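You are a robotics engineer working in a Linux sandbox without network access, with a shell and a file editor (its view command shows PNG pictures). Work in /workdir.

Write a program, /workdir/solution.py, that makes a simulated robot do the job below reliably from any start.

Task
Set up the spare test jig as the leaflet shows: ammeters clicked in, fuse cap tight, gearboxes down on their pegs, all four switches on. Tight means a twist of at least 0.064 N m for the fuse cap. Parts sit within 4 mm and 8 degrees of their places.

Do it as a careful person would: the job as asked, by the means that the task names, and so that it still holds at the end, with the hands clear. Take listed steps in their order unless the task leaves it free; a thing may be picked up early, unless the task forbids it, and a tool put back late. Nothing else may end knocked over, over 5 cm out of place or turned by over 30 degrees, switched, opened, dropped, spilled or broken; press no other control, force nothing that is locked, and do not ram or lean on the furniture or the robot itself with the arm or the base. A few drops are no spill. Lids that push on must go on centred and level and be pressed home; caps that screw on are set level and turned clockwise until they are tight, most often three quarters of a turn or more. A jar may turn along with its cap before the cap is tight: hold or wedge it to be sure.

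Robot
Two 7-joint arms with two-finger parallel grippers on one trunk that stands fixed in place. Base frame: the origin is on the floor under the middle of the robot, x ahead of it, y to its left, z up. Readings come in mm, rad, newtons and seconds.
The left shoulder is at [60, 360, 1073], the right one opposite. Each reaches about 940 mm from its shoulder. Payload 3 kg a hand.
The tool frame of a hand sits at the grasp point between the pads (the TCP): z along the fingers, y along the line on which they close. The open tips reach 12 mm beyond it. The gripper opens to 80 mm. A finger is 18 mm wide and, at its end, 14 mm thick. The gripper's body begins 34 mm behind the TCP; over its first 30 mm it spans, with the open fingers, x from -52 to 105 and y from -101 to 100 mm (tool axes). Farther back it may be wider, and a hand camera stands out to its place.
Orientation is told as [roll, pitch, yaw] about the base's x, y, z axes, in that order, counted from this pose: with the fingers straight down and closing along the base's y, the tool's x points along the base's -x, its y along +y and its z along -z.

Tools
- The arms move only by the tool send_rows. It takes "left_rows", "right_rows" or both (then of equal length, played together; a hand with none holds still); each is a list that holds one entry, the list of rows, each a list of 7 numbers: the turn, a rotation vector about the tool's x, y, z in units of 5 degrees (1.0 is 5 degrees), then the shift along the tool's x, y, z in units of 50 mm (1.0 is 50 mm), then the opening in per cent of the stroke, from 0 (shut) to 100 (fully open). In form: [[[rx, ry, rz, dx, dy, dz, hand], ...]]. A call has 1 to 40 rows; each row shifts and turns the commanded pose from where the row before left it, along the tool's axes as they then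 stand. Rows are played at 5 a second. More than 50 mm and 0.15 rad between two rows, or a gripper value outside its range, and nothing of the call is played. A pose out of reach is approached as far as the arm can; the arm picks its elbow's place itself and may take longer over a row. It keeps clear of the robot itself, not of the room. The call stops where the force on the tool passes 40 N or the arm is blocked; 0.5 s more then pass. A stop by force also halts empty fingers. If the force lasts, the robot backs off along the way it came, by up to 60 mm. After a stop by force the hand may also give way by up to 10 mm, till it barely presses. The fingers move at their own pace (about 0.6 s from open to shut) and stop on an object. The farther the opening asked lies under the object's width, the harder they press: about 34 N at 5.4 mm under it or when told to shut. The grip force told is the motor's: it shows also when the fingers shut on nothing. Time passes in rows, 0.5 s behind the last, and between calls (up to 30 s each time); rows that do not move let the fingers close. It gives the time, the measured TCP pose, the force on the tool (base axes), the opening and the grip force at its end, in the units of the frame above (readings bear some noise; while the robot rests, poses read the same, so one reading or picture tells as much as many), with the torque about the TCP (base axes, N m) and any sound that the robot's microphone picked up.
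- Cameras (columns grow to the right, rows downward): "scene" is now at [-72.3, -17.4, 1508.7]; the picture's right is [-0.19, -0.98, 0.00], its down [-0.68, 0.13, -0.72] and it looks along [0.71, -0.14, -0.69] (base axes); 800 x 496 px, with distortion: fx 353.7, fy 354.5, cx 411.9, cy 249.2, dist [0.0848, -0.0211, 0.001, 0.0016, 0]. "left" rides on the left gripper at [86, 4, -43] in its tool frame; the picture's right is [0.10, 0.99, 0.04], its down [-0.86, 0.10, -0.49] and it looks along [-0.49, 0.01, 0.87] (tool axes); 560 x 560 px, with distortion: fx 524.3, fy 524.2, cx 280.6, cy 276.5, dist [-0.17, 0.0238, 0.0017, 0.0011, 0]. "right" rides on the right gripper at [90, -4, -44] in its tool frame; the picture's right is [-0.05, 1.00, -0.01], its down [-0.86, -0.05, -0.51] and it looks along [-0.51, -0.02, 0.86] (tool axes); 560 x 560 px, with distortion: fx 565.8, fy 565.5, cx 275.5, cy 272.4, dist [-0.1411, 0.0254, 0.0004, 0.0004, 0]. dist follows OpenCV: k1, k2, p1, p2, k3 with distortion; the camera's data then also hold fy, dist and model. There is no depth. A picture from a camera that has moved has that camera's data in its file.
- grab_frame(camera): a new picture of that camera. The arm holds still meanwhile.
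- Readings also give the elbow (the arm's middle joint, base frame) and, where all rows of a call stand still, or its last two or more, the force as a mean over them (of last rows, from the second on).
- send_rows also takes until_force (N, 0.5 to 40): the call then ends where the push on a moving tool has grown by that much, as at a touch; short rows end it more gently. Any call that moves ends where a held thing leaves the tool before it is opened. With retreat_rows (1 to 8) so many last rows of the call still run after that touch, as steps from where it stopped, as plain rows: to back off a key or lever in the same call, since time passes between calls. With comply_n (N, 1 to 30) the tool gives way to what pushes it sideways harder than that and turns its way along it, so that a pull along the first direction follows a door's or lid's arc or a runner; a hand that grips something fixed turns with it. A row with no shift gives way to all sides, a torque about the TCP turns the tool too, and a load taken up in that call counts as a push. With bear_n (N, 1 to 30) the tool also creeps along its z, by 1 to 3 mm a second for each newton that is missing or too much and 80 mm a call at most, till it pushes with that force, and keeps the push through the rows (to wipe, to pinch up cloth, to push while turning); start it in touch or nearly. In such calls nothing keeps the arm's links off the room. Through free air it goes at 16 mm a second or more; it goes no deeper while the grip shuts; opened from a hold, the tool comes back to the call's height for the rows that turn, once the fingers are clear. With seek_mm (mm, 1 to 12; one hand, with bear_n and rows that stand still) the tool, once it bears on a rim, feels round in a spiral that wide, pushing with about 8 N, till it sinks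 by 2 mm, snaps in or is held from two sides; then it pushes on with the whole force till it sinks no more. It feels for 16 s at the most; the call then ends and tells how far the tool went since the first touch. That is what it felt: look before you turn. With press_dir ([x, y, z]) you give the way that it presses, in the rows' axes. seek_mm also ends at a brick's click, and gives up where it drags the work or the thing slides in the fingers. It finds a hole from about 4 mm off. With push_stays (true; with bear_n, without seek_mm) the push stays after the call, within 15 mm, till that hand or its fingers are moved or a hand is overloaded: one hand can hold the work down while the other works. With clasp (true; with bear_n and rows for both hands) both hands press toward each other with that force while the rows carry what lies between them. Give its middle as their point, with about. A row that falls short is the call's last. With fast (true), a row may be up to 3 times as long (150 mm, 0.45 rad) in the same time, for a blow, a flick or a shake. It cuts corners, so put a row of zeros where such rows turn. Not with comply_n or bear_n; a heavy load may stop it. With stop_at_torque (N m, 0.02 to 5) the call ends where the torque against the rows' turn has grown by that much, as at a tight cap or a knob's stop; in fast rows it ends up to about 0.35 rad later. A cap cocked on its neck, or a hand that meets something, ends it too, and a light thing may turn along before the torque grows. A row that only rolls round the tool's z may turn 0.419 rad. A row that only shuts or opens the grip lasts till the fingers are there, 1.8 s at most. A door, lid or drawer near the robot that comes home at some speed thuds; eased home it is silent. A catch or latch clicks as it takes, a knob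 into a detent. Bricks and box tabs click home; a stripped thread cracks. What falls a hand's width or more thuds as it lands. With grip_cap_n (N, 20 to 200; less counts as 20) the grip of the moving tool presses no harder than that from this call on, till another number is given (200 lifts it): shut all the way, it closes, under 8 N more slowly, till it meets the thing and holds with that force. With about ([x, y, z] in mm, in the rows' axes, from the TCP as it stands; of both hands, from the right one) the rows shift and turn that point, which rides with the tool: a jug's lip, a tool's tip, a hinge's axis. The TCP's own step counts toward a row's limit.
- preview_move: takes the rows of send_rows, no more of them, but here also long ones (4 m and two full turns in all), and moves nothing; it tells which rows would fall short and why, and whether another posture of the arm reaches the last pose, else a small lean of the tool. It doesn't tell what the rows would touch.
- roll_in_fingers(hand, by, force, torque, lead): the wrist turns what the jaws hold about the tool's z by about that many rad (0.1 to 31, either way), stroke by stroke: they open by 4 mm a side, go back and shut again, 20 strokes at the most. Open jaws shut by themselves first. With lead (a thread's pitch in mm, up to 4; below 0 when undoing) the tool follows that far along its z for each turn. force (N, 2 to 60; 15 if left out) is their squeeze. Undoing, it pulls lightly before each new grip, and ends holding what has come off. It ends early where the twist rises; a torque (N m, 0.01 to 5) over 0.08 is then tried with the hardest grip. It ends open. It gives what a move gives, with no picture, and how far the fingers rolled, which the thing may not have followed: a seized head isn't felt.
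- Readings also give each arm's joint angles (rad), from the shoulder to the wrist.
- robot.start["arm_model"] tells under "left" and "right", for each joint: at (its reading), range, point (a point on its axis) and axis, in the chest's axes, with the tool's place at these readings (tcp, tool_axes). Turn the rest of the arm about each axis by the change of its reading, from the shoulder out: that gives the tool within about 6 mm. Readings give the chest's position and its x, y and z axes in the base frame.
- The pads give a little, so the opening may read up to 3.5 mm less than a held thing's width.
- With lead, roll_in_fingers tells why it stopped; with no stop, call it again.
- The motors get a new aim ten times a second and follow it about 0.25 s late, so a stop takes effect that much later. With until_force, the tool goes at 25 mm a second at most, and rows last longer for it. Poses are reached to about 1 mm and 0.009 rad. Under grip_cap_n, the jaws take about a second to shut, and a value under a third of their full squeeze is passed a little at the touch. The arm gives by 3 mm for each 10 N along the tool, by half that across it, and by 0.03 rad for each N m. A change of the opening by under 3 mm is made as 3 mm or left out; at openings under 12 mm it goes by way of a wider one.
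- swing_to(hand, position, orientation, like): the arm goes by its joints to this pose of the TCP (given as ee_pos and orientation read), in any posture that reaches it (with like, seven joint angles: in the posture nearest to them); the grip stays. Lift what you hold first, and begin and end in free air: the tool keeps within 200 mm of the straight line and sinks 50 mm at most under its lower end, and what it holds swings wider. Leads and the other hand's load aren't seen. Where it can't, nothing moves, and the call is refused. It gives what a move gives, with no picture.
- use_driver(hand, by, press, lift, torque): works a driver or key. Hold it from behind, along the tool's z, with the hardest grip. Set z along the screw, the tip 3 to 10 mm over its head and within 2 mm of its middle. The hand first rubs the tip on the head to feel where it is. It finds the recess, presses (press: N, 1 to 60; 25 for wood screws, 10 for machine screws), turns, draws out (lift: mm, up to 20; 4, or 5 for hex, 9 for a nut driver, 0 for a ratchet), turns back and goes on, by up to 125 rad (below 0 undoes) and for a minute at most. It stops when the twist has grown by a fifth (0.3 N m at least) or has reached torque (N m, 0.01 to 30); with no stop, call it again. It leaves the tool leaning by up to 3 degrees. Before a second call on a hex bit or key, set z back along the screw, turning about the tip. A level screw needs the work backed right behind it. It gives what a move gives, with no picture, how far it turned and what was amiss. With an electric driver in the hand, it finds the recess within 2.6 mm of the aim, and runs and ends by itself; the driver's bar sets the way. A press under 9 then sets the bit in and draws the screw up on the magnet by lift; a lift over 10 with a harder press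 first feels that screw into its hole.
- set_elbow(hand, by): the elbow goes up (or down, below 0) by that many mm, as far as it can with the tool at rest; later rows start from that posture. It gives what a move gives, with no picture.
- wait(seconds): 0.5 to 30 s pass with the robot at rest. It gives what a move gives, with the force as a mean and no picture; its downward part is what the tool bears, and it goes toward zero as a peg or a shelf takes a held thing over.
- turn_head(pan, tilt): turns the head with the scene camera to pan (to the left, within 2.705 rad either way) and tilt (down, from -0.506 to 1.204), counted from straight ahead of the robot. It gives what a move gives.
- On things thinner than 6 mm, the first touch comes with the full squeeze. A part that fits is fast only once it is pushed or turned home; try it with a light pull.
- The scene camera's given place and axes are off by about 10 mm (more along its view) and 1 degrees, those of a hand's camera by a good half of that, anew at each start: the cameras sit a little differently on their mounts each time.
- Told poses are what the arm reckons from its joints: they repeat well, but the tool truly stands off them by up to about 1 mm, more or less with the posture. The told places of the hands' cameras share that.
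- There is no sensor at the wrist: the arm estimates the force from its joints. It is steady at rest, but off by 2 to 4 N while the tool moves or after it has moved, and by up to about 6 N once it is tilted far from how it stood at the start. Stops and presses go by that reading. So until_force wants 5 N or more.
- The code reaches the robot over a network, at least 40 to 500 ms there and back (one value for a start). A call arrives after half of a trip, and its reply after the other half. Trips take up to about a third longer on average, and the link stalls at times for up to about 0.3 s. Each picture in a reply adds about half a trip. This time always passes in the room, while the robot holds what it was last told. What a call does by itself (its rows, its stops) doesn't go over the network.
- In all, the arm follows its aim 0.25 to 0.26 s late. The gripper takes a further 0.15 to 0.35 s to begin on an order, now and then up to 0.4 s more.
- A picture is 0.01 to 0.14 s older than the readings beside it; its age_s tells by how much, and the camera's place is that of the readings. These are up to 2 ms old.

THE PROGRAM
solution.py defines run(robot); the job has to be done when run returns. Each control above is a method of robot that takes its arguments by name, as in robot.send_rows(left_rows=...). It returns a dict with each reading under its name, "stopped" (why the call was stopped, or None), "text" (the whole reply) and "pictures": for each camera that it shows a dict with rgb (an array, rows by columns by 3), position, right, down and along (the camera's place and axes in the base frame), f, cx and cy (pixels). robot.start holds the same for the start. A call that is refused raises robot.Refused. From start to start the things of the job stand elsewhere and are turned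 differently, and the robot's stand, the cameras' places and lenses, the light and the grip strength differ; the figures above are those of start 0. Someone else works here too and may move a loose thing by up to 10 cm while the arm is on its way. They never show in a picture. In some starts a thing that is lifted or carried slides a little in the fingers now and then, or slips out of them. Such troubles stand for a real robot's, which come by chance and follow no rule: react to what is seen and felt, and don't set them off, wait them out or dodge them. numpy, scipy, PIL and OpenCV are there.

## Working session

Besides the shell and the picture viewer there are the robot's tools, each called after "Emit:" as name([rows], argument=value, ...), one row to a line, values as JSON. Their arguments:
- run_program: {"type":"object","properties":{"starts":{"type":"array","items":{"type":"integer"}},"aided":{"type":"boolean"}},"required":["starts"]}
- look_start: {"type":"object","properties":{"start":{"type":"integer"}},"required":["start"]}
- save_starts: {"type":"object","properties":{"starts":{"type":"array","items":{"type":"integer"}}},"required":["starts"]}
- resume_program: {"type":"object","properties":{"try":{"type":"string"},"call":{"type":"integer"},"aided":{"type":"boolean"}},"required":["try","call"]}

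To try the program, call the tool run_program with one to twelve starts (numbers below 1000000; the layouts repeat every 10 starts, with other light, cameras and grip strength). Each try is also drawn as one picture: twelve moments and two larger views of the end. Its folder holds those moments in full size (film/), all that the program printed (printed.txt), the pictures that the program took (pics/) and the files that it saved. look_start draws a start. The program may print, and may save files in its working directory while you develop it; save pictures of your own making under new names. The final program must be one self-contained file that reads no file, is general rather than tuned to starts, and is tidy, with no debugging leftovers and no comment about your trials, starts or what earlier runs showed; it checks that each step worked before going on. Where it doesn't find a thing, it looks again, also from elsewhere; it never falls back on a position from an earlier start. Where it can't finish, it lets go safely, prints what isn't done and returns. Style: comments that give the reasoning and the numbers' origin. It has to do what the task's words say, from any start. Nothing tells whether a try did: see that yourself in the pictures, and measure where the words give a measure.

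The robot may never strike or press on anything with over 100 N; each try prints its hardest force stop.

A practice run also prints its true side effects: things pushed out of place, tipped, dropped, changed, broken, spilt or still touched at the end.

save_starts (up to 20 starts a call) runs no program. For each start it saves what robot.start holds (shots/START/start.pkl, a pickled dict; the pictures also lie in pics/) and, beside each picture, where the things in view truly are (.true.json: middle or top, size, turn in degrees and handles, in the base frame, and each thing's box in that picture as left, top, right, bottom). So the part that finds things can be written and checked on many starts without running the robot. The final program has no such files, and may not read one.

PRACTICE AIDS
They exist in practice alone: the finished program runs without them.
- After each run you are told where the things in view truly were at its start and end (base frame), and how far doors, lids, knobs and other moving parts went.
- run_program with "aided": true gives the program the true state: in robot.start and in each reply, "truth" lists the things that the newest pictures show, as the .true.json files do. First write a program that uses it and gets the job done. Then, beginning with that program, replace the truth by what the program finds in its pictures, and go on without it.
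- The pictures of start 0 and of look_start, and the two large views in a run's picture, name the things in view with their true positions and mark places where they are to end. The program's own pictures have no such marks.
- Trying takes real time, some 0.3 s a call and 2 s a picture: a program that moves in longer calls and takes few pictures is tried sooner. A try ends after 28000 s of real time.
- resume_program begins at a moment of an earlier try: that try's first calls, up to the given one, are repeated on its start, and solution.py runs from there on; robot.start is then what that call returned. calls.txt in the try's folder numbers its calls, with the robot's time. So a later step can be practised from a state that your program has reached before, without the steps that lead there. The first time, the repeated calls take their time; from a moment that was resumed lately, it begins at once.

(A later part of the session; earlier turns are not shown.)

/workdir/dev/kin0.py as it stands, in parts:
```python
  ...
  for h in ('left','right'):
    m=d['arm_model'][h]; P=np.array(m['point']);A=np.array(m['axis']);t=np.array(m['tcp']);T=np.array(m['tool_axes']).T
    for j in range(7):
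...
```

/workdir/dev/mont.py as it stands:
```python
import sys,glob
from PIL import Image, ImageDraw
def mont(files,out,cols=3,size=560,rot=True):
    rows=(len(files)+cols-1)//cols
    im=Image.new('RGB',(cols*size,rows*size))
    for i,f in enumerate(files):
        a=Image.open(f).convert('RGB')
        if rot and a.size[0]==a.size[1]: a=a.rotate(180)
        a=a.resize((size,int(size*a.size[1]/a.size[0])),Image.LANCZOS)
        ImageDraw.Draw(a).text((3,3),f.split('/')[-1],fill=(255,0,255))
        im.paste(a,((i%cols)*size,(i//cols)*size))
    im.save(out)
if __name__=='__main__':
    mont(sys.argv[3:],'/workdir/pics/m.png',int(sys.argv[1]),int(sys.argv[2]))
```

```bash
cd /workdir && head -44 runs/003_start0/printed.txt | cut -c1-700; python3 dev/mont.py 4 420 $(ls runs/003_start0/pics/*right.png | sed -n 2,7p) $(ls runs/003_start0/pics/*scene.png | sed -n 2,3p)
```

```text
[412.7, -427.6, 1095.1] [-0.002, 0.0, 0.0] [0.0, 0.0, 0.1]
[412.7, -427.6, 1095.1] [-0.002, 0.0, -0.002] [0.0, 0.0, 0.0]
[412.7, -427.6, 1095.1] [-0.002, 0.0, -0.002] [0.1, 0.0, 0.0]
[411.6, -427.4, 1095.2] [-0.002, 0.0, -0.002] [0.5, 0.7, 0.2]
['stopped', 'text', 'time_s', 'left_ee_pos', 'left_orientation', 'left_contact_force', 'left_moment', 'left_gripper_width', 'left_gripper_force', 'left_joint angles', 'left_elbow', 'right_ee_pos', 'right_orientation', 'right_contact_force', 'right_moment', 'right_gripper_width', 'right_gripper_force', 'right_joint angles', 'right_elbow', "right joints allow a turn about the tool's z of", 'chest position', 'chest axes', 'head pan, tilt', 'truth', 'pictures']
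0 {'stopped': None, 'text': 'right hand would fall short: row 2 (row 2: the arm is stretched; short by 183.0 mm and 0.0 rad; no clear posture reaches the last pose from here)', 'right hand would fall short': 'row 2 (row 2: the arm is stretched; short by 183.0 mm and 0.0 rad; no clear posture reaches the last pose from here)', 'pictures': {}}
20 {'stopped': None, 'text': 'right hand would fall short: row 2 (row 2: the arm is stretched; short by 120.0 mm and 0.0 rad; no clear posture reaches the last pose from here)', 'right hand would fall short': 'row 2 (row 2: the arm is stretched; short by 120.0 mm and 0.0 rad; no clear posture reaches the last pose from here)', 'pictures': {}}
45 {'stopped': None, 'text': 'right hand would fall short: row 2 (row 2: the arm is stretched; short by 76.0 mm and 0.0 rad; no clear posture reaches the last pose from here)', 'right hand would fall short': 'row 2 (row 2: the arm is stretched; short by 76.0 mm and 0.0 rad; no clear posture reaches the last pose from here)', 'pictures': {}}
left move err [0.  0.3 0.2] [-0.05  0.01  0.  ] t 8.7 []
    [0.122, 0.288, -0.003, 2.283, 1.669, 1.506, 0.569] [227.1, 340.1, 1352.9] [-0.211, -0.616, 0.021, 2.594, 0.01, 1.162, -0.199] [-52.0, -334.0, 1379.1]
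right move err [-0.3  0.4  0.5] [-0.05  0.09 -0.18] t 12.3 []
    [0.122, 0.288, -0.003, 2.281, 1.667, 1.506, 0.569] [228.1, 340.0, 1353.1] [0.691, -0.119, -0.421, 2.286, 1.101, 0.997, -2.011] [110.0, -362.0, 1396.1]
right move err [ 1.2 -1.3 -0.1] [-0.02 -0.22  0.43] t 14.8 []
    [0.122, 0.288, -0.003, 2.281, 1.667, 1.506, 0.569] [226.9, 339.9, 1353.1] [0.763, 0.096, -0.154, 1.534, 0.147, 1.408, -1.018] [149.1, -292.0, 1380.1]
right move err [-1.  -0.8  0.5] [ 0.07 -0.01 -0.09] t 18.4 []
    [0.122, 0.288, -0.003, 2.281, 1.667, 1.506, 0.571] [227.8, 340.2, 1353.0] [0.136, -0.745, 0.962, 2.773, -0.199, 0.075, 0.908] [-126.9, -317.0, 1337.1]
left move err [0.  0.2 0.2] [-0.    0.11  0.11] t 22.9 []
    [0.473, 0.099, 0.014, 2.136, 0.0, 0.906, 0.485] [160.0, 306.9, 1378.9] [0.138, -0.742, 0.96, 2.772, -0.201, 0.075, 0.904] [-126.2, -317.0, 1338.0]
right move err [-0.1  0.6  0.2] [-0.22 -0.42 -0.23] t 25.6 []
    [0.473, 0.101, 0.014, 2.135, 0.002, 0.908, 0.487] [160.9, 307.1, 1378.8] [1.525, -1.084, -1.134, 2.344, -0.232, 0.927, -1.063] [122.9, -626.1, 1252.3]
left move err [ 0.1 -0.3  0.3] [ 0.17 -0.17 -0.07] t 29.4 []
    [0.532, 0.099, -0.044, 2.136, 0.0, 0.906, 2.061] [159.9, 305.1, 1378.9] [1.522, -1.08, -1.133, 2.349, -0.232, 0.92, -1.058] [122.1, -626.0, 1252.9]
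right move err [ 0.5 -0.3  0.1] [-0.26  0.22 -0.02] t 30.4 []
    [0.532, 0.101, -0.044, 2.135, 0.0, 0.906, 2.059] [159.9, 305.1, 1378.9] [1.602, -1.04, -1.194, 2.248, -0.227, 0.944, -1.089] [145.1, -614.9, 1258.9]
right move err [ 0.3 -1.1 -0.8] [-0.2   0.23  0.13] t 32.3 []
    [0.532, 0.101, -0.044, 2.135, 0.0, 0.906, 2.058] [159.9, 305.1, 1378.9] [1.951, -0.902, -1.405, 2.302, -0.237, 0.574, -1.025] [224.0, -551.8, 1280.1]
right move err [-0.1  2.4  0.5] [-0.41 -0.23 -0.52] t 36.3 []
    [0.532, 0.101, -0.044, 2.135, 0.0, 0.906, 2.058] [159.9, 305.1, 1378.9] [1.822, -1.374, -1.702, 2.4, 0.445, 0.555, -0.473] [216.9, -641.8, 1124.0]
left move err [0.6 0.1 1.1] [ 0.19 -0.01  0.01] t 39.6 []
    [0.304, 0.337, 0.031, 2.201, 1.845, 1.375, 0.576] [233.1, 303.0, 1344.1] [1.822, -1.372, -1.702, 2.398, 0.445, 0.557, -0.473] [216.8, -642.1, 1124.9]
right move err [ 0.1 -0.3 -0.1] [-0.01  0.11  0.11] t 41.6 []
    [0.304, 0.337, 0.031, 2.203, 1.845, 1.375, 0.576] [233.1, 303.0, 1344.1] [2.047, -1.44, -1.679, 2.358, 0.489, 0.358, -0.497] [277.3, -601.9, 1105.3]
right move err [ 0.6 -0.2  0.3] [-0.01 -0.    0.11] t 43.0 []
    [0.304, 0.337, 0.031, 2.203, 1.845, 1.375, 0.576] [233.1, 303.0, 1344.1] [2.129, -1.468, -1.67, 2.33, 0.497, 0.295, -0.508] [297.0, -583.9, 1097.2]
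right move err [ 0.3  0.2 -0.2] [-0.01 -0.    0.11] t 44.1 []
    [0.304, 0.337, 0.031, 2.203, 1.845, 1.375, 0.576] [233.1, 303.0, 1344.1] [2.187, -1.489, -1.665, 2.307, 0.501, 0.257, -0.515] [308.8, -569.9, 1091.1]
right move err [-0.6 -0.3 -0.7] [-0.01 -0.    0.11] t 45.1 []
    [0.304, 0.337, 0.031, 2.203, 1.845, 1.375, 0.576] [233.1, 303.0, 1344.1] [2.213, -1.497, -1.662, 2.297, 0.503, 0.236, -0.52] [314.9, -563.7, 1089.1]
right move err [-0.5  0.1  0.8] [ 0.22 -0.29 -0.29] t 47.0 []
    [0.304, 0.339, 0.031, 2.203, 1.845, 1.375, 0.576] [234.1, 302.9, 1343.9] [1.815, -1.361, -1.7, 2.405, 0.449, 0.555, -0.469] [215.1, -641.9, 1128.0]
left move err [-0.7  1.4  0.4] [-3.730e+00  1.000e-02  1.023e+01] t 54.9 []
    [-0.532, 1.07, 1.354, 1.66, 2.845, -0.571, 1.937] [346.9, 435.8, 1208.9] [1.817, -1.361, -1.7, 2.403, 0.447, 0.559, -0.469] [215.1, -641.9, 1128.0]
right move err [ 0.  -0.4  0.3] [-0.1   0.12 -0.27] t 58.2 []
    [-0.532, 1.072, 1.354, 1.66, 2.843, -0.571, 1.937] [346.9, 435.8, 1208.9] [1.834, -1.1, -1.614, 2.414, -0.29, 0.525, -1.246] [212.9, -612.1, 1214.1]
```

View /workdir/pics/m.png

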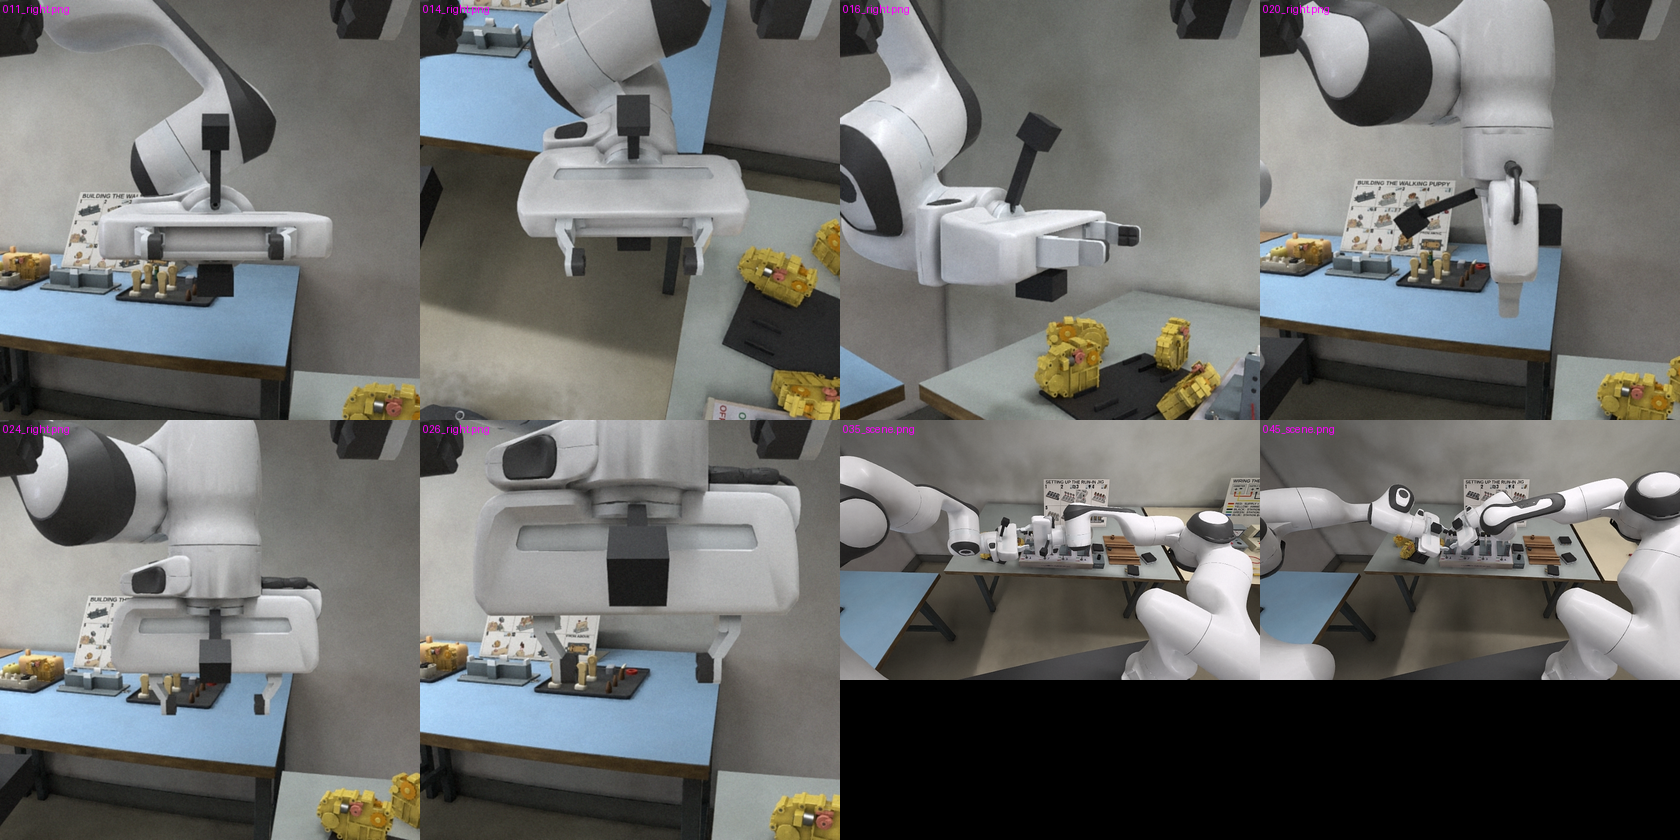

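```bash
cd /workdir && cat > dev/tools.py <<'E'
import json,glob,pickle,numpy as np,cv2
from scipy.spatial.transform import Rotation as Rot
np.set_printoptions(precision=2,suppress=True,linewidth=160)
def loadpic(f):
    f=f[:-4] if f.endswith('.png') else f
    c=json.load(open(f+'.json')); c={k:(np.array(v,float) if isinstance(v,list) else v) for k,v in c.items()}
    c['rgb']=cv2.imread(f+'.png')[:,:,::-1].copy(); c['file']=f; return c
def proj(c,P):
    P=np.asarray(P,float); Q=(P-c['position'])@np.array([c['right'],c['down'],c['along']]).T
    x,y=Q[...,0]/Q[...,2],Q[...,1]/Q[...,2]; k1,k2,p1,p2,k3=c['dist']; r=x*x+y*y; d=1+k1*r+k2*r*r
    return np.stack([c['f']*(x*d+2*p1*x*y+p2*(r+2*x*x))+c['cx'],c['fy']*(y*d+p1*(r+2*y*y)+2*p2*x*y)+c['cy']],-1)
def rect(c,O,U,V,ur,vr,k=3,grid=10,pr=None,gamma=0.7):
    u,v=np.meshgrid(np.arange(ur[0],ur[1],1/k),np.arange(vr[1],vr[0],-1/k))
    P=np.asarray(O,float)+u[...,None]*np.asarray(U,float)+v[...,None]*np.asarray(V,float)
    m=(pr(P) if pr else proj(c,P)).astype(np.float32)
    im=cv2.remap(c['rgb'] if isinstance(c,dict) else c,m[...,0],m[...,1],cv2.INTER_CUBIC)
    im=(255*(im/255.)**gamma).astype(np.uint8)
    return addgrid(im,ur,vr,k,grid) if grid else im
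def addgrid(im,ur,vr,k,grid):
    o=im.copy()
    for a in range(int(np.ceil(ur[0]/grid))*grid,int(ur[1]),grid):
        x=int(round((a-ur[0])*k)); cv2.line(o,(x,0),(x,im.shape[0]),(0,255,255),1)
    for a in range(int(np.ceil(vr[0]/grid))*grid,int(vr[1]),grid):
        y=int(round((vr[1]-a)*k)); cv2.line(o,(0,y),(im.shape[1],y),(0,255,255),1)
    im=cv2.addWeighted(im,0.75,o,0.25,0)
    for a in range(int(np.ceil(ur[0]/grid))*grid,int(ur[1]),grid):
        cv2.putText(im,str(a),(int((a-ur[0])*k)-8,10),0,0.33,(255,0,0),1)
    for a in range(int(np.ceil(vr[0]/grid))*grid,int(vr[1]),grid):
        cv2.putText(im,str(a),(0,int((vr[1]-a)*k)+3),0,0.33,(255,0,0),1)
    return im
def tile(ims,cols,out='/workdir/pics/m.png'):
    h=max(i.shape[0] for i in ims); w=max(i.shape[1] for i in ims); rows=(len(ims)+cols-1)//cols
    o=np.zeros((rows*h,cols*w,3),np.uint8)
    for i,a in enumerate(ims):
        if a.ndim==2: a=np.dstack([a]*3)
        o[(i//cols)*h:(i//cols)*h+a.shape[0],(i%cols)*w:(i%cols)*w+a.shape[1]]=a
    cv2.imwrite(out,o[:,:,::-1])
E
cd dev && python3 - <<'E'
from tools import *
L=lambda n:loadpic(f'../runs/003_start0/pics/{n:03d}_right')
O=[550,100,1000]
a=rect(L(20),O,[-1,0,0],[0,0,1],(-80,120),(-20,200))
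b=rect(L(26),O,[1,0,0],[0,0,1],(-110,110),(-20,200))
c=rect(L(11),[550,134,1000],[1,0,0],[0,0,1],(-110,110),(-80,120))
tile([a[:,30:],b[:,:560],c[:,:480]],3)
E
```

```text
(no output)
```

View /workdir/pics/m.png

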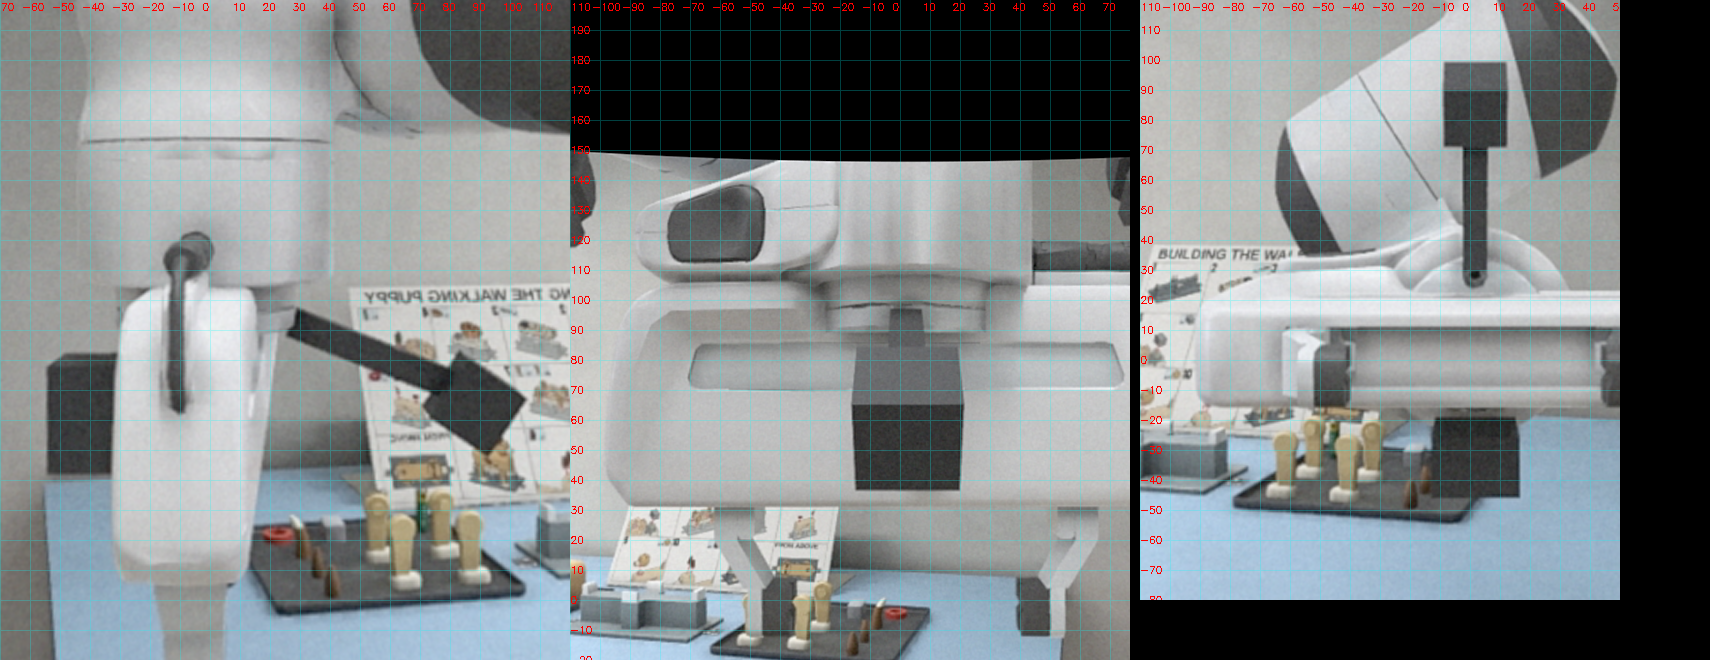

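```bash
mkdir -p /workdir/src && cd /workdir
cat > src/10_geometry.py <<'E'
# ---------------------------------------------------------------------------
# Geometry. A pose is a 4 x 4 matrix in mm; most helpers also take stacks.
# ---------------------------------------------------------------------------

EX, EY, EZ = np.eye(3)


def unit(v):
    v = np.asarray(v, float)
    return v / np.maximum(norm(v, axis=-1, keepdims=True), 1e-9)


def pose(R=np.eye(3), p=(0, 0, 0)):
    R, p = np.asarray(R, float), np.asarray(p, float)
    T = np.zeros(np.broadcast_shapes(R.shape[:-2], p.shape[:-1]) + (4, 4))
    T[..., :3, :3], T[..., :3, 3], T[..., 3, 3] = R, p, 1
    return T


def shift(p):
    return pose(p=p)


def rotation(vector):
    vector = np.array(vector, float)
    return Rotation.from_rotvec(vector.reshape(-1, 3)).as_matrix().reshape(vector.shape + (3,))


def rotation_vector(R):
    return Rotation.from_matrix(R[..., :3, :3]).as_rotvec()


def turn(axis, degrees, about=(0, 0, 0)):
    R = rotation(np.radians(degrees)[..., None] * unit(axis))
    about = np.asarray(about, float)
    return pose(R, about - (R @ about[..., None])[..., 0])


def frame(z, x, p=(0, 0, 0)):
    """The pose with this z axis and with its x axis as near to x as can be."""
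    z = unit(z)
    y = unit(np.cross(z, x))
    return pose(np.stack(np.broadcast_arrays(np.cross(y, z), y, z), -1), p)


def inverse(T):
    Rt = np.swapaxes(T[..., :3, :3], -1, -2)
    return pose(Rt, -(Rt @ T[..., :3, 3:])[..., 0])


def apply(T, points):
    """Points (3 or n x 3) carried by one pose or by a stack of poses."""
    points = np.asarray(points, float)
    if points.ndim == 1:
        return T[..., :3, :3] @ points + T[..., :3, 3]
    return points @ np.swapaxes(T[..., :3, :3], -1, -2) + T[..., None, :3, 3]


def nudged(T, step):
    """T shifted by step[:3] (mm) and turned by step[3:] (rad) in its own axes."""
    return T @ pose(rotation(step[..., 3:6]), step[..., :3])


def apart(A, B):
    """Distance (mm) and angle (degrees) between poses."""
    cosine = ((A[..., :3, :3] * B[..., :3, :3]).sum((-1, -2)) - 1) / 2
    return norm(A[..., :3, 3] - B[..., :3, 3], axis=-1), np.degrees(np.arccos(np.clip(cosine, -1, 1)))


def grid(*axes):
    """All combinations of the given values, as one flat array per axis."""
    return [a.ravel() for a in np.meshgrid(*[np.asarray(a, float) for a in axes], indexing="ij")]


class Boxes:
    """Oriented boxes: poses (... x n x 4 x 4) and half sizes (n x 3)."""

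    def __init__(self, poses=np.zeros((0, 4, 4)), halves=np.zeros((0, 3))):
        self.poses, self.halves = poses, halves

    @staticmethod
    def spanning(spans, scale=1.0):
        """Boxes from rows of (x0, x1, y0, y1, z0, z1)."""
        spans = np.array(spans, float).reshape(-1, 3, 2) * scale
        return Boxes(shift(spans.mean(2)), np.ptp(spans, axis=2) / 2)

    def at(self, T):
        return Boxes(T[..., None, :, :] @ self.poses, self.halves)

    def grown(self, margin):
        return Boxes(self.poses, self.halves + margin)

    def __add__(self, other):
        lead = np.broadcast_shapes(self.poses.shape[:-3], other.poses.shape[:-3])
        both = [np.broadcast_to(b.poses, lead + b.poses.shape[-3:]) for b in (self, other)]
        return Boxes(np.concatenate(both, -3), np.concatenate([self.halves, other.halves]))

    def gap(self, other, enough=40.0):
        """Least gap to the other boxes by separating axes (below 0: overlap), capped at `enough`."""
        lead = np.broadcast_shapes(self.poses.shape[:-3], other.poses.shape[:-3])
        count = int(np.prod(lead))
        out = np.full(count, float(enough))
        if count and len(self.halves) and len(other.halves):
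            A, B = (np.broadcast_to(b.poses, lead + b.poses.shape[-3:]).reshape(count, -1, 4, 4)
                    for b in (self, other))
            radii = norm(self.halves, axis=1)
            for j, b in enumerate(other.halves):
                centres = (A[:, :, :3, 3] - B[:, j, None, :3, 3]) @ B[:, j, :3, :3]
                outside = norm(np.maximum(abs(centres) - b, 0), axis=-1)
                k, i = np.nonzero(outside - radii < np.maximum(out, 0)[:, None])
                if len(k):
                    R = np.swapaxes(B[k, j, :3, :3], 1, 2) @ A[k, i, :3, :3]
                    np.minimum.at(out, k, self._separation(R, centres[k, i], self.halves[i], b))
        return out.reshape(lead)

    @staticmethod
    def _separation(R, t, a, b):
        """Boxes of half sizes a at (R, t) against the box b at the origin."""
        size = abs(R)
        best = np.maximum((abs(t) - b - (size * a[:, None]).sum(2)).max(1),
                          (abs((t[:, :, None] * R).sum(1)) - a - b @ size).max(1))
        m, n = [1, 2, 0], [2, 0, 1]
        for i, (j, k) in enumerate(zip(m, n)):
            room = (abs(t[:, k, None] * R[:, j] - t[:, j, None] * R[:, k]) - b[j] * size[:, k] - b[k] * size[:, j]
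                    - a[:, m] * size[:, i][:, n] - a[:, n] * size[:, i][:, m])
            length = np.hypot(R[:, j], R[:, k])
            best = np.maximum(best, np.where(length > 0.05, room / np.maximum(length, 0.05), -np.inf).max(1))
        return best


E
cat > src/20_arm.py <<'E'
# ---------------------------------------------------------------------------
# Arms: kinematics and shape.
# ---------------------------------------------------------------------------

# Links with all joints at zero, from robot.start["arm_model"].
UPPER_ARM = np.array([82.5, 0, 316])
FOREARM = np.array([-82.5, 0, 384])
WRIST_TO_TCP = np.array([-88.0, 0, 207])
STRETCH = norm(UPPER_ARM) + norm(FOREARM)
TOOL_DOWN = np.diag([-1.0, 1, -1])  # the tool's axes at roll = pitch = yaw = 0
STROKE = 80.0

# The hand in tool axes, from the task's figures and from pictures of one hand taken by the other:
# palm (front and rear half), the box on its back, the camera with its stalk, and the flange.
HAND_BODY = Boxes.spanning([(-20, 20, -101, 101, -64, -34), (-27, 27, -104, 104, -120, -64),
                            (-52, -18, -17, 17, -84, -39), (66, 112, -21, 21, -88, -38),
                            (20, 70, -9, 9, -102, -66), (-45, 52, -88, 88, -145, -105)])


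def finger_boxes(opening):
    """Each finger: a tip 14 mm thick, and a shank that steps out to 26 mm."""
    w = opening / 2
    spans = [(-9, 9, w, w + 14, -8, 11), (-10, 10, w + 2, w + 20, -15, -8), (-11, 11, w + 6, w + 26, -36, -15)]
    return Boxes.spanning(spans + [(a, b, -d, -c, e, f) for a, b, c, d, e, f in spans])


def hand_boxes(opening):
    return finger_boxes(opening) + HAND_BODY


def axis_rotation(axis, angle):
    R = np.zeros(np.shape(angle) + (3, 3))
    i, j = (axis + 1) % 3, (axis + 2) % 3
    R[..., axis, axis] = 1
    R[..., i, i] = R[..., j, j] = np.cos(angle)
    R[..., j, i] = np.sin(angle)
    R[..., i, j] = -R[..., j, i]
    return R


class Kinematics:
    """Joints turn about z, y, z, y, z, y, z in turn; the left arm's z joints count the other way."""

    def __init__(self, model, chest):
        self.shoulder = np.add(model["point"][0], chest)
        self.side = np.sign(self.shoulder[1])
        self.signs = np.where(np.arange(7) % 2, 1, model["axis"][0][2]).round()
        self.low, self.high = np.array(model["range"]).T

    def forward(self, q):
        """Tool pose, elbow and wrist point for joint angles (... x 7)."""
        a = np.moveaxis(np.asarray(q) * self.signs, -1, 0)
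        R = axis_rotation(2, a[0]) @ axis_rotation(1, a[1]) @ axis_rotation(2, a[2])
        elbow = self.shoulder + R @ UPPER_ARM
        R = R @ axis_rotation(1, a[3])
        wrist = elbow + R @ FOREARM
        R = R @ axis_rotation(2, a[4]) @ axis_rotation(1, a[5])
        return pose(R @ axis_rotation(2, a[6]), wrist + R @ WRIST_TO_TCP), elbow, wrist

    def link_boxes(self, q):
        """The last wrist link, the wrist joint and the forearm."""
        T, elbow, wrist = self.forward(q)
        wrist_frame = frame(T[..., :3, 2], wrist - T[..., :3, 3], T[..., :3, 3])
        forearm_frame = frame(elbow - wrist, wrist_frame[..., :3, 1], wrist)
        return (Boxes.spanning([(-44, 44, -44, 44, -290, -140), (40, 140, -55, 55, -260, -155)]).at(wrist_frame)
                + Boxes.spanning([(-95, 95, -50, 50, -40, 400)]).at(forearm_frame))

    def solve(self, T, near=None):
        """The easiest posture for each pose (n x 4 x 4) and its strain; inf where there is none.

        The last joint is sampled, and the other six follow in closed form. Strain grows near the
        joint limits, near full stretch and with a low or inward elbow; about 3 is comfortable.
        """
        T = np.asarray(T).reshape(-1, 4, 4)
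        best, strain = np.zeros((len(T), 7)), np.full(len(T), np.inf)
        last = np.linspace(self.low[6] + 0.06, self.high[6] - 0.06, 64) * self.signs[6]
        to_shoulder = ((self.shoulder - T[:, :3, 3])[:, None] @ T[:, :3, :3])[:, 0]
        u = np.einsum("kij,nj->nki", axis_rotation(2, last), to_shoulder) + WRIST_TO_TCP
        span = norm(u, axis=-1)
        a, b = norm(UPPER_ARM), norm(FOREARM)
        straight = np.arctan2(UPPER_ARM[0], UPPER_ARM[2]) - np.arctan2(FOREARM[0], FOREARM[2])
        q4 = straight + np.arccos(np.clip((span ** 2 - a * a - b * b) / (2 * a * b), -1, 1))
        vx = -(UPPER_ARM[0] * np.cos(q4) - UPPER_ARM[2] * np.sin(q4) + FOREARM[0])
        vz = -(UPPER_ARM[0] * np.sin(q4) + UPPER_ARM[2] * np.cos(q4) + FOREARM[2])
        ratio = vz / np.hypot(u[..., 0], u[..., 2])
        n, k = (np.tile(i, 2) for i in np.nonzero((span < STRETCH - 2) & (abs(ratio) < 1)))
        if not len(n):
            return best, strain
        u, q4, span, q7 = u[n, k], q4[n, k], span[n, k], last[k]
        branch = np.repeat([1, -1], len(n) // 2)
        q6 = np.arctan2(-u[:, 0], u[:, 2]) + branch * np.arccos(ratio[n, k])
        q5 = np.arctan2(0, vx[n, k]) - np.arctan2(u[:, 1], u[:, 0] * np.cos(q6) + u[:, 2] * np.sin(q6))
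        R = (T[n, :3, :3] @ axis_rotation(2, -q7) @ axis_rotation(1, -q6) @ axis_rotation(2, -q5)
             @ axis_rotation(1, -q4))
        elbow = R @ UPPER_ARM
        base = ((np.maximum(260 - elbow[:, 2], 0) / 150) ** 2 + 12 / (STRETCH - span + 1)
                + (np.maximum(-self.side * elbow[:, 1] - 0.6 * np.maximum(elbow[:, 0], 0) - 60, 0) / 50) ** 2)
        base[elbow[:, 2] < -110] = np.inf
        for flip in (1, -1):
            q = np.stack([np.arctan2(flip * R[:, 1, 2], flip * R[:, 0, 2]),
                          flip * np.arccos(np.clip(R[:, 2, 2], -1, 1)),
                          np.arctan2(flip * R[:, 2, 1], -flip * R[:, 2, 0]), q4, q5, q6, q7], 1) * self.signs
            q[:, :6] = (q[:, :6] + np.pi) % (2 * np.pi) - np.pi
            margin = np.minimum(q - self.low, self.high - q)
            cost = base + (0.25 / np.maximum(margin, 0.01)).sum(1) + q ** 2 @ [0.15, 0, 0.15, 0, 0.4, 0, 0]
            if near is not None:
                cost += 0.15 * ((q - near) ** 2).sum(1)
            cost[margin.min(1) < 0.05] = np.inf
            np.minimum.at(strain, n, cost)
            won = np.isfinite(cost) & (cost == strain[n])
            best[n[won]] = q[won]
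        return best, strain

    def strain(self, T):
        return self.solve(T)[1].reshape(np.shape(T)[:-2])


E
cat > src/00_head.py <<'E'
"""Set up the run-in jig: ammeters, fuse cap, gearboxes, switches, in the leaflet's order."""

import cv2
import numpy as np
from numpy.linalg import norm
from scipy.optimize import least_squares
from scipy.sparse.csgraph import dijkstra
from scipy.spatial import ConvexHull
from scipy.spatial.transform import Rotation


E
cat > build.sh <<'E'
#!/bin/bash
cd /workdir; cat src/[0-9]*.py > dev/sol.py; cat dev/sol.py "$@" > solution.py
E
chmod +x build.sh
cat > dev/collect1.py <<'E'
import pickle, time
def run(robot):
    st=robot.start; last=[st]
    K={h:Kinematics(st['arm_model'][h],st['chest position']) for h in('left','right')}
    def tool(h): return pose(Rotation.from_euler('xyz',last[0][h+'_orientation']).as_matrix()@TOOL_DOWN,last[0][h+'_ee_pos'])
    def cam(c): return frame(c['along'],c['right'],c['position'])
    M={h:inverse(tool(h))@cam(st['pictures'][h]) for h in K}
    data=[]
    def go(h,T):
        q0=np.array(last[0][h+'_joint angles']); q,c=K[h].solve(T,q0)
        if not np.isfinite(c[0]) or c[0]>14: return False
        t=last[0]['time_s']; t0=time.time()
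        try:
            last[0]=robot.swing_to(hand=h,position=T[:3,3].tolist(),orientation=Rotation.from_matrix(T[:3,:3]@TOOL_DOWN).as_euler('xyz').tolist(),like=q[0].tolist())
        except robot.Refused as e:
            log.write(f'refused {e}\n'); return False
        log.write(f"{h} c {c[0]:.1f} err {np.round(apart(T,tool(h)),2)} dq {np.round(np.array(last[0][h+'_joint angles'])-q[0],2)} dt {last[0]['time_s']-t:.1f} real {time.time()-t0:.1f} {last[0]['stopped']}\n")
        return True
    def look(h,target,d,az,el,tag):
        a,e=np.radians([az,el]); al=np.array([np.cos(a)*np.cos(e),np.sin(a)*np.cos(e),-np.sin(e)])
        T=frame(al,[-np.sin(a),np.cos(a),0],np.asarray(target)-d*al)@inverse(M[h])
        if min(T[2,3],(T@M[h])[2,3]-20)<900: return
        if go(h,T):
            r=robot.grab_frame(camera=h); data.append(dict(hand=h,tool=tool(h),pic=r['pictures'][h],truth=r.get('truth'),tag=tag,q=last[0][h+'_joint angles']))
    log=open('log.txt','w')
    home={h:pose(TOOL_DOWN,[380,K[h].side*560,1120]) for h in K}
    for h in K: go(h,home[h])
    r=robot.grab_frame(camera='scene'); tr=r['truth']; tr=tr['things'] if isinstance(tr,dict) else tr
    sw={t['name'].split()[2]:np.array(t['pivot']) for t in tr if 'switch' in t['name']}
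    X=unit(sw['fourth']-sw['first']); Y=np.cross(EZ,X); yaw=np.degrees(np.arctan2(Y[1],Y[0])); C=(sw['fourth']+sw['first'])/2+Y*130+X*15
    for h,sg in(('right',1),('left',-1)):
        for x,y,d,az,el in[(60,0,380,0,65),(60,30,300,45,55),(120,30,300,-45,55),(120,0,300,0,85),(100,30,280,80,65),(100,40,260,10,40),(150,30,260,-80,70),(200,-80,220,0,80),(200,-60,260,70,40),(130,-80,250,0,40),(140,20,200,20,70),(140,0,260,90,35)]:
            look(h,C+sg*x*X+y*Y,d,yaw+sg*az,el,'jig')
        for t in tr:
            if t['name']==('plug-in ammeter' if h=='right' else 'yellow gearbox') and t['centre'][0]<800 or (t['name']=='fuse cap' and h=='right'):
                for az,el in[(0,85),(0,45),(-60,50),(60,50),(110,55),(-110,55)]:
                    look(h,t['centre'],230,az,el,t['name'])
        go(h,home[h])
    pickle.dump(dict(data=data,truth=tr),open('data.pkl','wb')); log.close()
E
./build.sh dev/collect1.py; cd dev; python3 - <<'E'
from sol import *
import pickle,time
st=pickle.load(open('../shots/0/start.pkl','rb'))
for h in('left','right'):
    K=Kinematics(st['arm_model'][h],st['chest position'])
    T,e,w=K.forward(st[h+'_joint angles']); print(T[:3,3],st[h+'_ee_pos'],e)
    q,c=K.solve(T); print(q.round(2),c,apart(K.forward(q[0])[0],T))
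    Ts=nudged(T,np.random.randn(3000,6)*[80,80,80,.5,.5,1.5]); t=time.time(); q,c=K.solve(Ts); print(time.time()-t,np.isfinite(c).mean(),np.max(apart(K.forward(q)[0],Ts)[0][np.isfinite(c)]),np.percentile(c,[10,50,75]))
    t=time.time(); g=hand_boxes(60).at(Ts).gap(hand_boxes(80).at(T)); print(time.time()-t,np.percentile(g,[10,50,90]))
E
```

```text
[ 520.58114062   26.34575148 1139.97396923] [521.1, 27.0, 1140.1] [ 133.06948876  308.05094447 1386.93845522]
[[-0.62  0.08  1.28  1.86 -0.08  1.26  0.68]] [1.41722609] (np.float64(5.798655639382322e-13), np.float64(0.0))
0.3862771987915039 0.9053333333333333 3.410789349680589e-11 [1.13179636 1.54906139 2.35198205]
0.14871597290039062 [-57.69594287 -30.91820055  30.99694311]
[ 412.53059089 -427.46390981 1095.11875538] [412.7, -427.6, 1095.1] [ -51.53970994 -334.45927586 1378.81828045]
[[-0.23 -0.61  0.04  2.59  0.02  1.16 -0.21]] [1.3516901] (np.float64(2.5421149729252077e-13), np.float64(0.0))
0.6806280612945557 0.963 1.8789738060163503e-11 [1.15686686 1.63039539 2.48628869]
0.15375375747680664 [-57.76816166 -31.03656294  28.64668282]
```

Emit:
run_program(starts=[8,7], aided=true)

```text
start 8: the program crashed; ended at 5 s after 3 calls; force stops 0; side effects: none; picture: runs/004_start8/film.png
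truly, at the start (base frame, mm): yellow gearbox middle [790.0, 478.0, 786.0], turned -85.0 degrees; yellow gearbox middle [700.0, 333.0, 786.0], turned 105.0 degrees; yellow gearbox middle [922.0, 461.0, 786.0], turned 18.0 degrees; yellow gearbox middle [940.0, 250.0, 786.0], turned -101.0 degrees; plug-in ammeter middle [678.0, -466.0, 759.0], turned 76.0 degrees; plug-in ammeter middle [664.0, -316.0, 777.0], turned -173.0 degrees; plug-in ammeter middle [791.0, -399.0, 765.0], turned 129.0 degrees; plug-in ammeter middle [876.0, -295.0, 763.0], turned 121.0 degrees; fuse cap middle [626.0, -444.0, 764.0], turned -115.0 degrees; spare jig first switch middle [682.0, 237.0, 813.0], turned to -0.0 degrees (shut 0.0, open 32.0); spare jig second switch middle [660.0, 131.0, 813.0], turned to -0.0 degrees (shut 0.0, open 32.0); meter holder middle [705.0, -338.0, 760.0], turned -103.0 degrees; spare jig third switch middle [638.0, 25.0, 813.0], turned to -0.0 degrees (shut 0.0, open 32.0)
truly, at the end (base frame, mm): yellow gearbox middle [790.0, 478.0, 786.0], turned -85.0 degrees; yellow gearbox middle [700.0, 333.0, 786.0], turned 105.0 degrees; yellow gearbox middle [922.0, 461.0, 786.0], turned 18.0 degrees; yellow gearbox middle [940.0, 250.0, 786.0], turned -101.0 degrees; plug-in ammeter middle [678.0, -466.0, 759.0], turned 76.0 degrees; plug-in ammeter middle [664.0, -316.0, 777.0], turned -173.0 degrees; plug-in ammeter middle [791.0, -399.0, 765.0], turned 129.0 degrees; plug-in ammeter middle [876.0, -295.0, 763.0], turned 121.0 degrees; fuse cap middle [626.0, -444.0, 764.0], turned -115.0 degrees
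truly, parts that move: spare jig first switch turns from 0 (shut) to 32 (open) degrees: -0 at the start, -0 to -0 on the way, -0 at the end; spare jig second switch turns from 0 (shut) to 32 (open) degrees: -0 at the start, -0 to -0 on the way, -0 at the end; spare jig third switch turns from 0 (shut) to 32 (open) degrees: -0 at the start, -0 to -0 on the way, -0 at the end
Traceback (most recent call last):
  File "solution.py", line 288, in run
    X=unit(sw['fourth']-sw['first']); Y=np.cross(EZ,X); yaw=np.degrees(np.arctan2(Y[1],Y[0])); C=(sw['fourth']+sw['first'])/2+Y*130+X*15
           ~~^^^^^^^^^^
KeyError: 'fourth'

start 7: the program crashed; ended at 4 s after 3 calls; force stops 0; side effects: none; picture: runs/004_start7/film.png
truly, at the start (base frame, mm): yellow gearbox middle [743.0, 419.0, 771.0], turned 6.0 degrees; yellow gearbox middle [580.0, 202.0, 771.0], turned 29.0 degrees; yellow gearbox middle [925.0, 320.0, 777.0], turned 75.0 degrees; yellow gearbox middle [856.0, 67.0, 771.0], turned -6.0 degrees; plug-in ammeter middle [594.0, -557.0, 749.0], turned 126.0 degrees; plug-in ammeter middle [716.0, -551.0, 751.0], turned 23.0 degrees; plug-in ammeter middle [674.0, -312.0, 749.0], turned -108.0 degrees; plug-in ammeter middle [788.0, -378.0, 750.0], turned 38.0 degrees; fuse cap middle [915.0, -432.0, 742.0], turned 45.0 degrees; spare jig first switch middle [589.0, 108.0, 796.0], turned to -0.0 degrees (shut 0.0, open 32.0); spare jig fourth switch middle [558.0, -192.0, 796.0], turned to -0.0 degrees (shut 0.0, open 32.0); spare jig second switch middle [579.0, 8.0, 796.0], turned to -0.0 degrees (shut 0.0, open 32.0); meter holder middle [639.0, -447.0, 747.0], turned -96.0 degrees; gearbox holder middle [800.0, 247.0, 738.0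], turned -87.0 degrees
truly, at the end (base frame, mm): yellow gearbox middle [743.0, 419.0, 771.0], turned 6.0 degrees; yellow gearbox middle [580.0, 202.0, 771.0], turned 29.0 degrees; yellow gearbox middle [925.0, 320.0, 777.0], turned 75.0 degrees; yellow gearbox middle [856.0, 67.0, 771.0], turned -6.0 degrees; plug-in ammeter middle [594.0, -557.0, 749.0], turned 126.0 degrees; plug-in ammeter middle [716.0, -551.0, 751.0], turned 23.0 degrees; plug-in ammeter middle [674.0, -312.0, 749.0], turned -108.0 degrees; plug-in ammeter middle [788.0, -378.0, 750.0], turned 38.0 degrees; fuse cap middle [915.0, -432.0, 742.0], turned 45.0 degrees
truly, parts that move: spare jig first switch turns from 0 (shut) to 32 (open) degrees: -0 at the start, -0 to -0 on the way, -0 at the end; spare jig fourth switch turns from 0 (shut) to 32 (open) degrees: -0 at the start, -0 to -0 on the way, -0 at the end; spare jig second switch turns from 0 (shut) to 32 (open) degrees: -0 at the start, -0 to -0 on the way, -0 at the end
Traceback (most recent call last):
  File "solution.py", line 288, in run
    X=unit(sw['fourth']-sw['first']); Y=np.cross(EZ,X); yaw=np.degrees(np.arctan2(Y[1],Y[0])); C=(sw['fourth']+sw['first'])/2+Y*130+X*15
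           ~~^^^^^^^^^^
KeyError: 'fourth'
```

```bash
cd /workdir && python3 - <<'E'
s=open('dev/collect1.py').read()
s=s.replace("""    X=unit(sw['fourth']""","""    ks=[(i,sw[n]) for i,n in enumerate(('first','second','third','fourth')) if n in sw]; dd=(ks[-1][1]-ks[0][1])/(ks[-1][0]-ks[0][0]); sw['first']=ks[0][1]-dd*ks[0][0]; sw['fourth']=sw['first']+3*dd
    X=unit(sw['fourth']""")
open('dev/collect1.py','w').write(s)
E
./build.sh dev/collect1.py
```

```text
(no output)
```

Emit:
run_program(starts=[8,7], aided=true)

```text
start 8: the program crashed; ended at 5 s after 3 calls; force stops 0; side effects: none; picture: runs/005_start8/film.png
truly, at the start (base frame, mm): yellow gearbox middle [790.0, 478.0, 786.0], turned -85.0 degrees; yellow gearbox middle [700.0, 333.0, 786.0], turned 105.0 degrees; yellow gearbox middle [922.0, 461.0, 786.0], turned 18.0 degrees; yellow gearbox middle [940.0, 250.0, 786.0], turned -101.0 degrees; plug-in ammeter middle [678.0, -466.0, 759.0], turned 76.0 degrees; plug-in ammeter middle [664.0, -316.0, 777.0], turned -173.0 degrees; plug-in ammeter middle [791.0, -399.0, 765.0], turned 129.0 degrees; plug-in ammeter middle [876.0, -295.0, 763.0], turned 121.0 degrees; fuse cap middle [626.0, -444.0, 764.0], turned -115.0 degrees; spare jig first switch middle [682.0, 237.0, 813.0], turned to -0.0 degrees (shut 0.0, open 32.0); spare jig second switch middle [660.0, 131.0, 813.0], turned to -0.0 degrees (shut 0.0, open 32.0); meter holder middle [705.0, -338.0, 760.0], turned -103.0 degrees; spare jig third switch middle [638.0, 25.0, 813.0], turned to -0.0 degrees (shut 0.0, open 32.0)
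truly, at the end (base frame, mm): yellow gearbox middle [790.0, 478.0, 786.0], turned -85.0 degrees; yellow gearbox middle [700.0, 333.0, 786.0], turned 105.0 degrees; yellow gearbox middle [922.0, 461.0, 786.0], turned 18.0 degrees; yellow gearbox middle [940.0, 250.0, 786.0], turned -101.0 degrees; plug-in ammeter middle [678.0, -466.0, 759.0], turned 76.0 degrees; plug-in ammeter middle [664.0, -316.0, 777.0], turned -173.0 degrees; plug-in ammeter middle [791.0, -399.0, 765.0], turned 129.0 degrees; plug-in ammeter middle [876.0, -295.0, 763.0], turned 121.0 degrees; fuse cap middle [626.0, -444.0, 764.0], turned -115.0 degrees
truly, parts that move: spare jig first switch turns from 0 (shut) to 32 (open) degrees: -0 at the start, -0 to -0 on the way, -0 at the end; spare jig second switch turns from 0 (shut) to 32 (open) degrees: -0 at the start, -0 to -0 on the way, -0 at the end; spare jig third switch turns from 0 (shut) to 32 (open) degrees: -0 at the start, -0 to -0 on the way, -0 at the end
Traceback (most recent call last):
  File "solution.py", line 288, in run
    ks=[(i,sw[n]) for i,n in enumerate(('first','second','third','fourth')) if n in sw]; dd=(ks[-1][1]-ks[0][1])/(ks[-1][0]-ks[0][0]); sw['first']=ks[0][1]-dd*ks[0][0]; sw['fourth']=sw['first']+3*dd
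                                                                                             ~~^^^^
IndexError: list index out of range

start 7: the program crashed; ended at 4 s after 3 calls; force stops 0; side effects: none; picture: runs/005_start7/film.png
truly, at the start (base frame, mm): yellow gearbox middle [743.0, 419.0, 771.0], turned 6.0 degrees; yellow gearbox middle [580.0, 202.0, 771.0], turned 29.0 degrees; yellow gearbox middle [925.0, 320.0, 777.0], turned 75.0 degrees; yellow gearbox middle [856.0, 67.0, 771.0], turned -6.0 degrees; plug-in ammeter middle [594.0, -557.0, 749.0], turned 126.0 degrees; plug-in ammeter middle [716.0, -551.0, 751.0], turned 23.0 degrees; plug-in ammeter middle [674.0, -312.0, 749.0], turned -108.0 degrees; plug-in ammeter middle [788.0, -378.0, 750.0], turned 38.0 degrees; fuse cap middle [915.0, -432.0, 742.0], turned 45.0 degrees; spare jig first switch middle [589.0, 108.0, 796.0], turned to -0.0 degrees (shut 0.0, open 32.0); spare jig fourth switch middle [558.0, -192.0, 796.0], turned to -0.0 degrees (shut 0.0, open 32.0); spare jig second switch middle [579.0, 8.0, 796.0], turned to -0.0 degrees (shut 0.0, open 32.0); meter holder middle [639.0, -447.0, 747.0], turned -96.0 degrees; gearbox holder middle [800.0, 247.0, 738.0], turned -87.0 degrees
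truly, at the end (base frame, mm): yellow gearbox middle [743.0, 419.0, 771.0], turned 6.0 degrees; yellow gearbox middle [580.0, 202.0, 771.0], turned 29.0 degrees; yellow gearbox middle [925.0, 320.0, 777.0], turned 75.0 degrees; yellow gearbox middle [856.0, 67.0, 771.0], turned -6.0 degrees; plug-in ammeter middle [594.0, -557.0, 749.0], turned 126.0 degrees; plug-in ammeter middle [716.0, -551.0, 751.0], turned 23.0 degrees; plug-in ammeter middle [674.0, -312.0, 749.0], turned -108.0 degrees; plug-in ammeter middle [788.0, -378.0, 750.0], turned 38.0 degrees; fuse cap middle [915.0, -432.0, 742.0], turned 45.0 degrees
truly, parts that move: spare jig first switch turns from 0 (shut) to 32 (open) degrees: -0 at the start, -0 to -0 on the way, -0 at the end; spare jig fourth switch turns from 0 (shut) to 32 (open) degrees: -0 at the start, -0 to -0 on the way, -0 at the end; spare jig second switch turns from 0 (shut) to 32 (open) degrees: -0 at the start, -0 to -0 on the way, -0 at the end
Traceback (most recent call last):
  File "solution.py", line 288, in run
    ks=[(i,sw[n]) for i,n in enumerate(('first','second','third','fourth')) if n in sw]; dd=(ks[-1][1]-ks[0][1])/(ks[-1][0]-ks[0][0]); sw['first']=ks[0][1]-dd*ks[0][0]; sw['fourth']=sw['first']+3*dd
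                                                                                             ~~^^^^
IndexError: list index out of range
```

```bash
cd /workdir && python3 dev/mont.py 2 600 runs/005_start[78]/pics/00[1-9]_scene.png; cat runs/005_start7/calls.txt; python3 - <<'E'
s=open('dev/collect1.py').read()
s=s.replace("""tr=r['truth']; tr=tr['things'] if isinstance(tr,dict) else tr""","""print(str(r['truth'])[:300]); tr=st['truth']; print(str(tr)[:200]); tr=tr['things'] if isinstance(tr,dict) else tr""")
open('dev/collect1.py','w').write(s)
E
./build.sh dev/collect1.py
```

```text
1 2.2 s swing_to
2 3.9 s swing_to
3 4.0 s grab_frame
```

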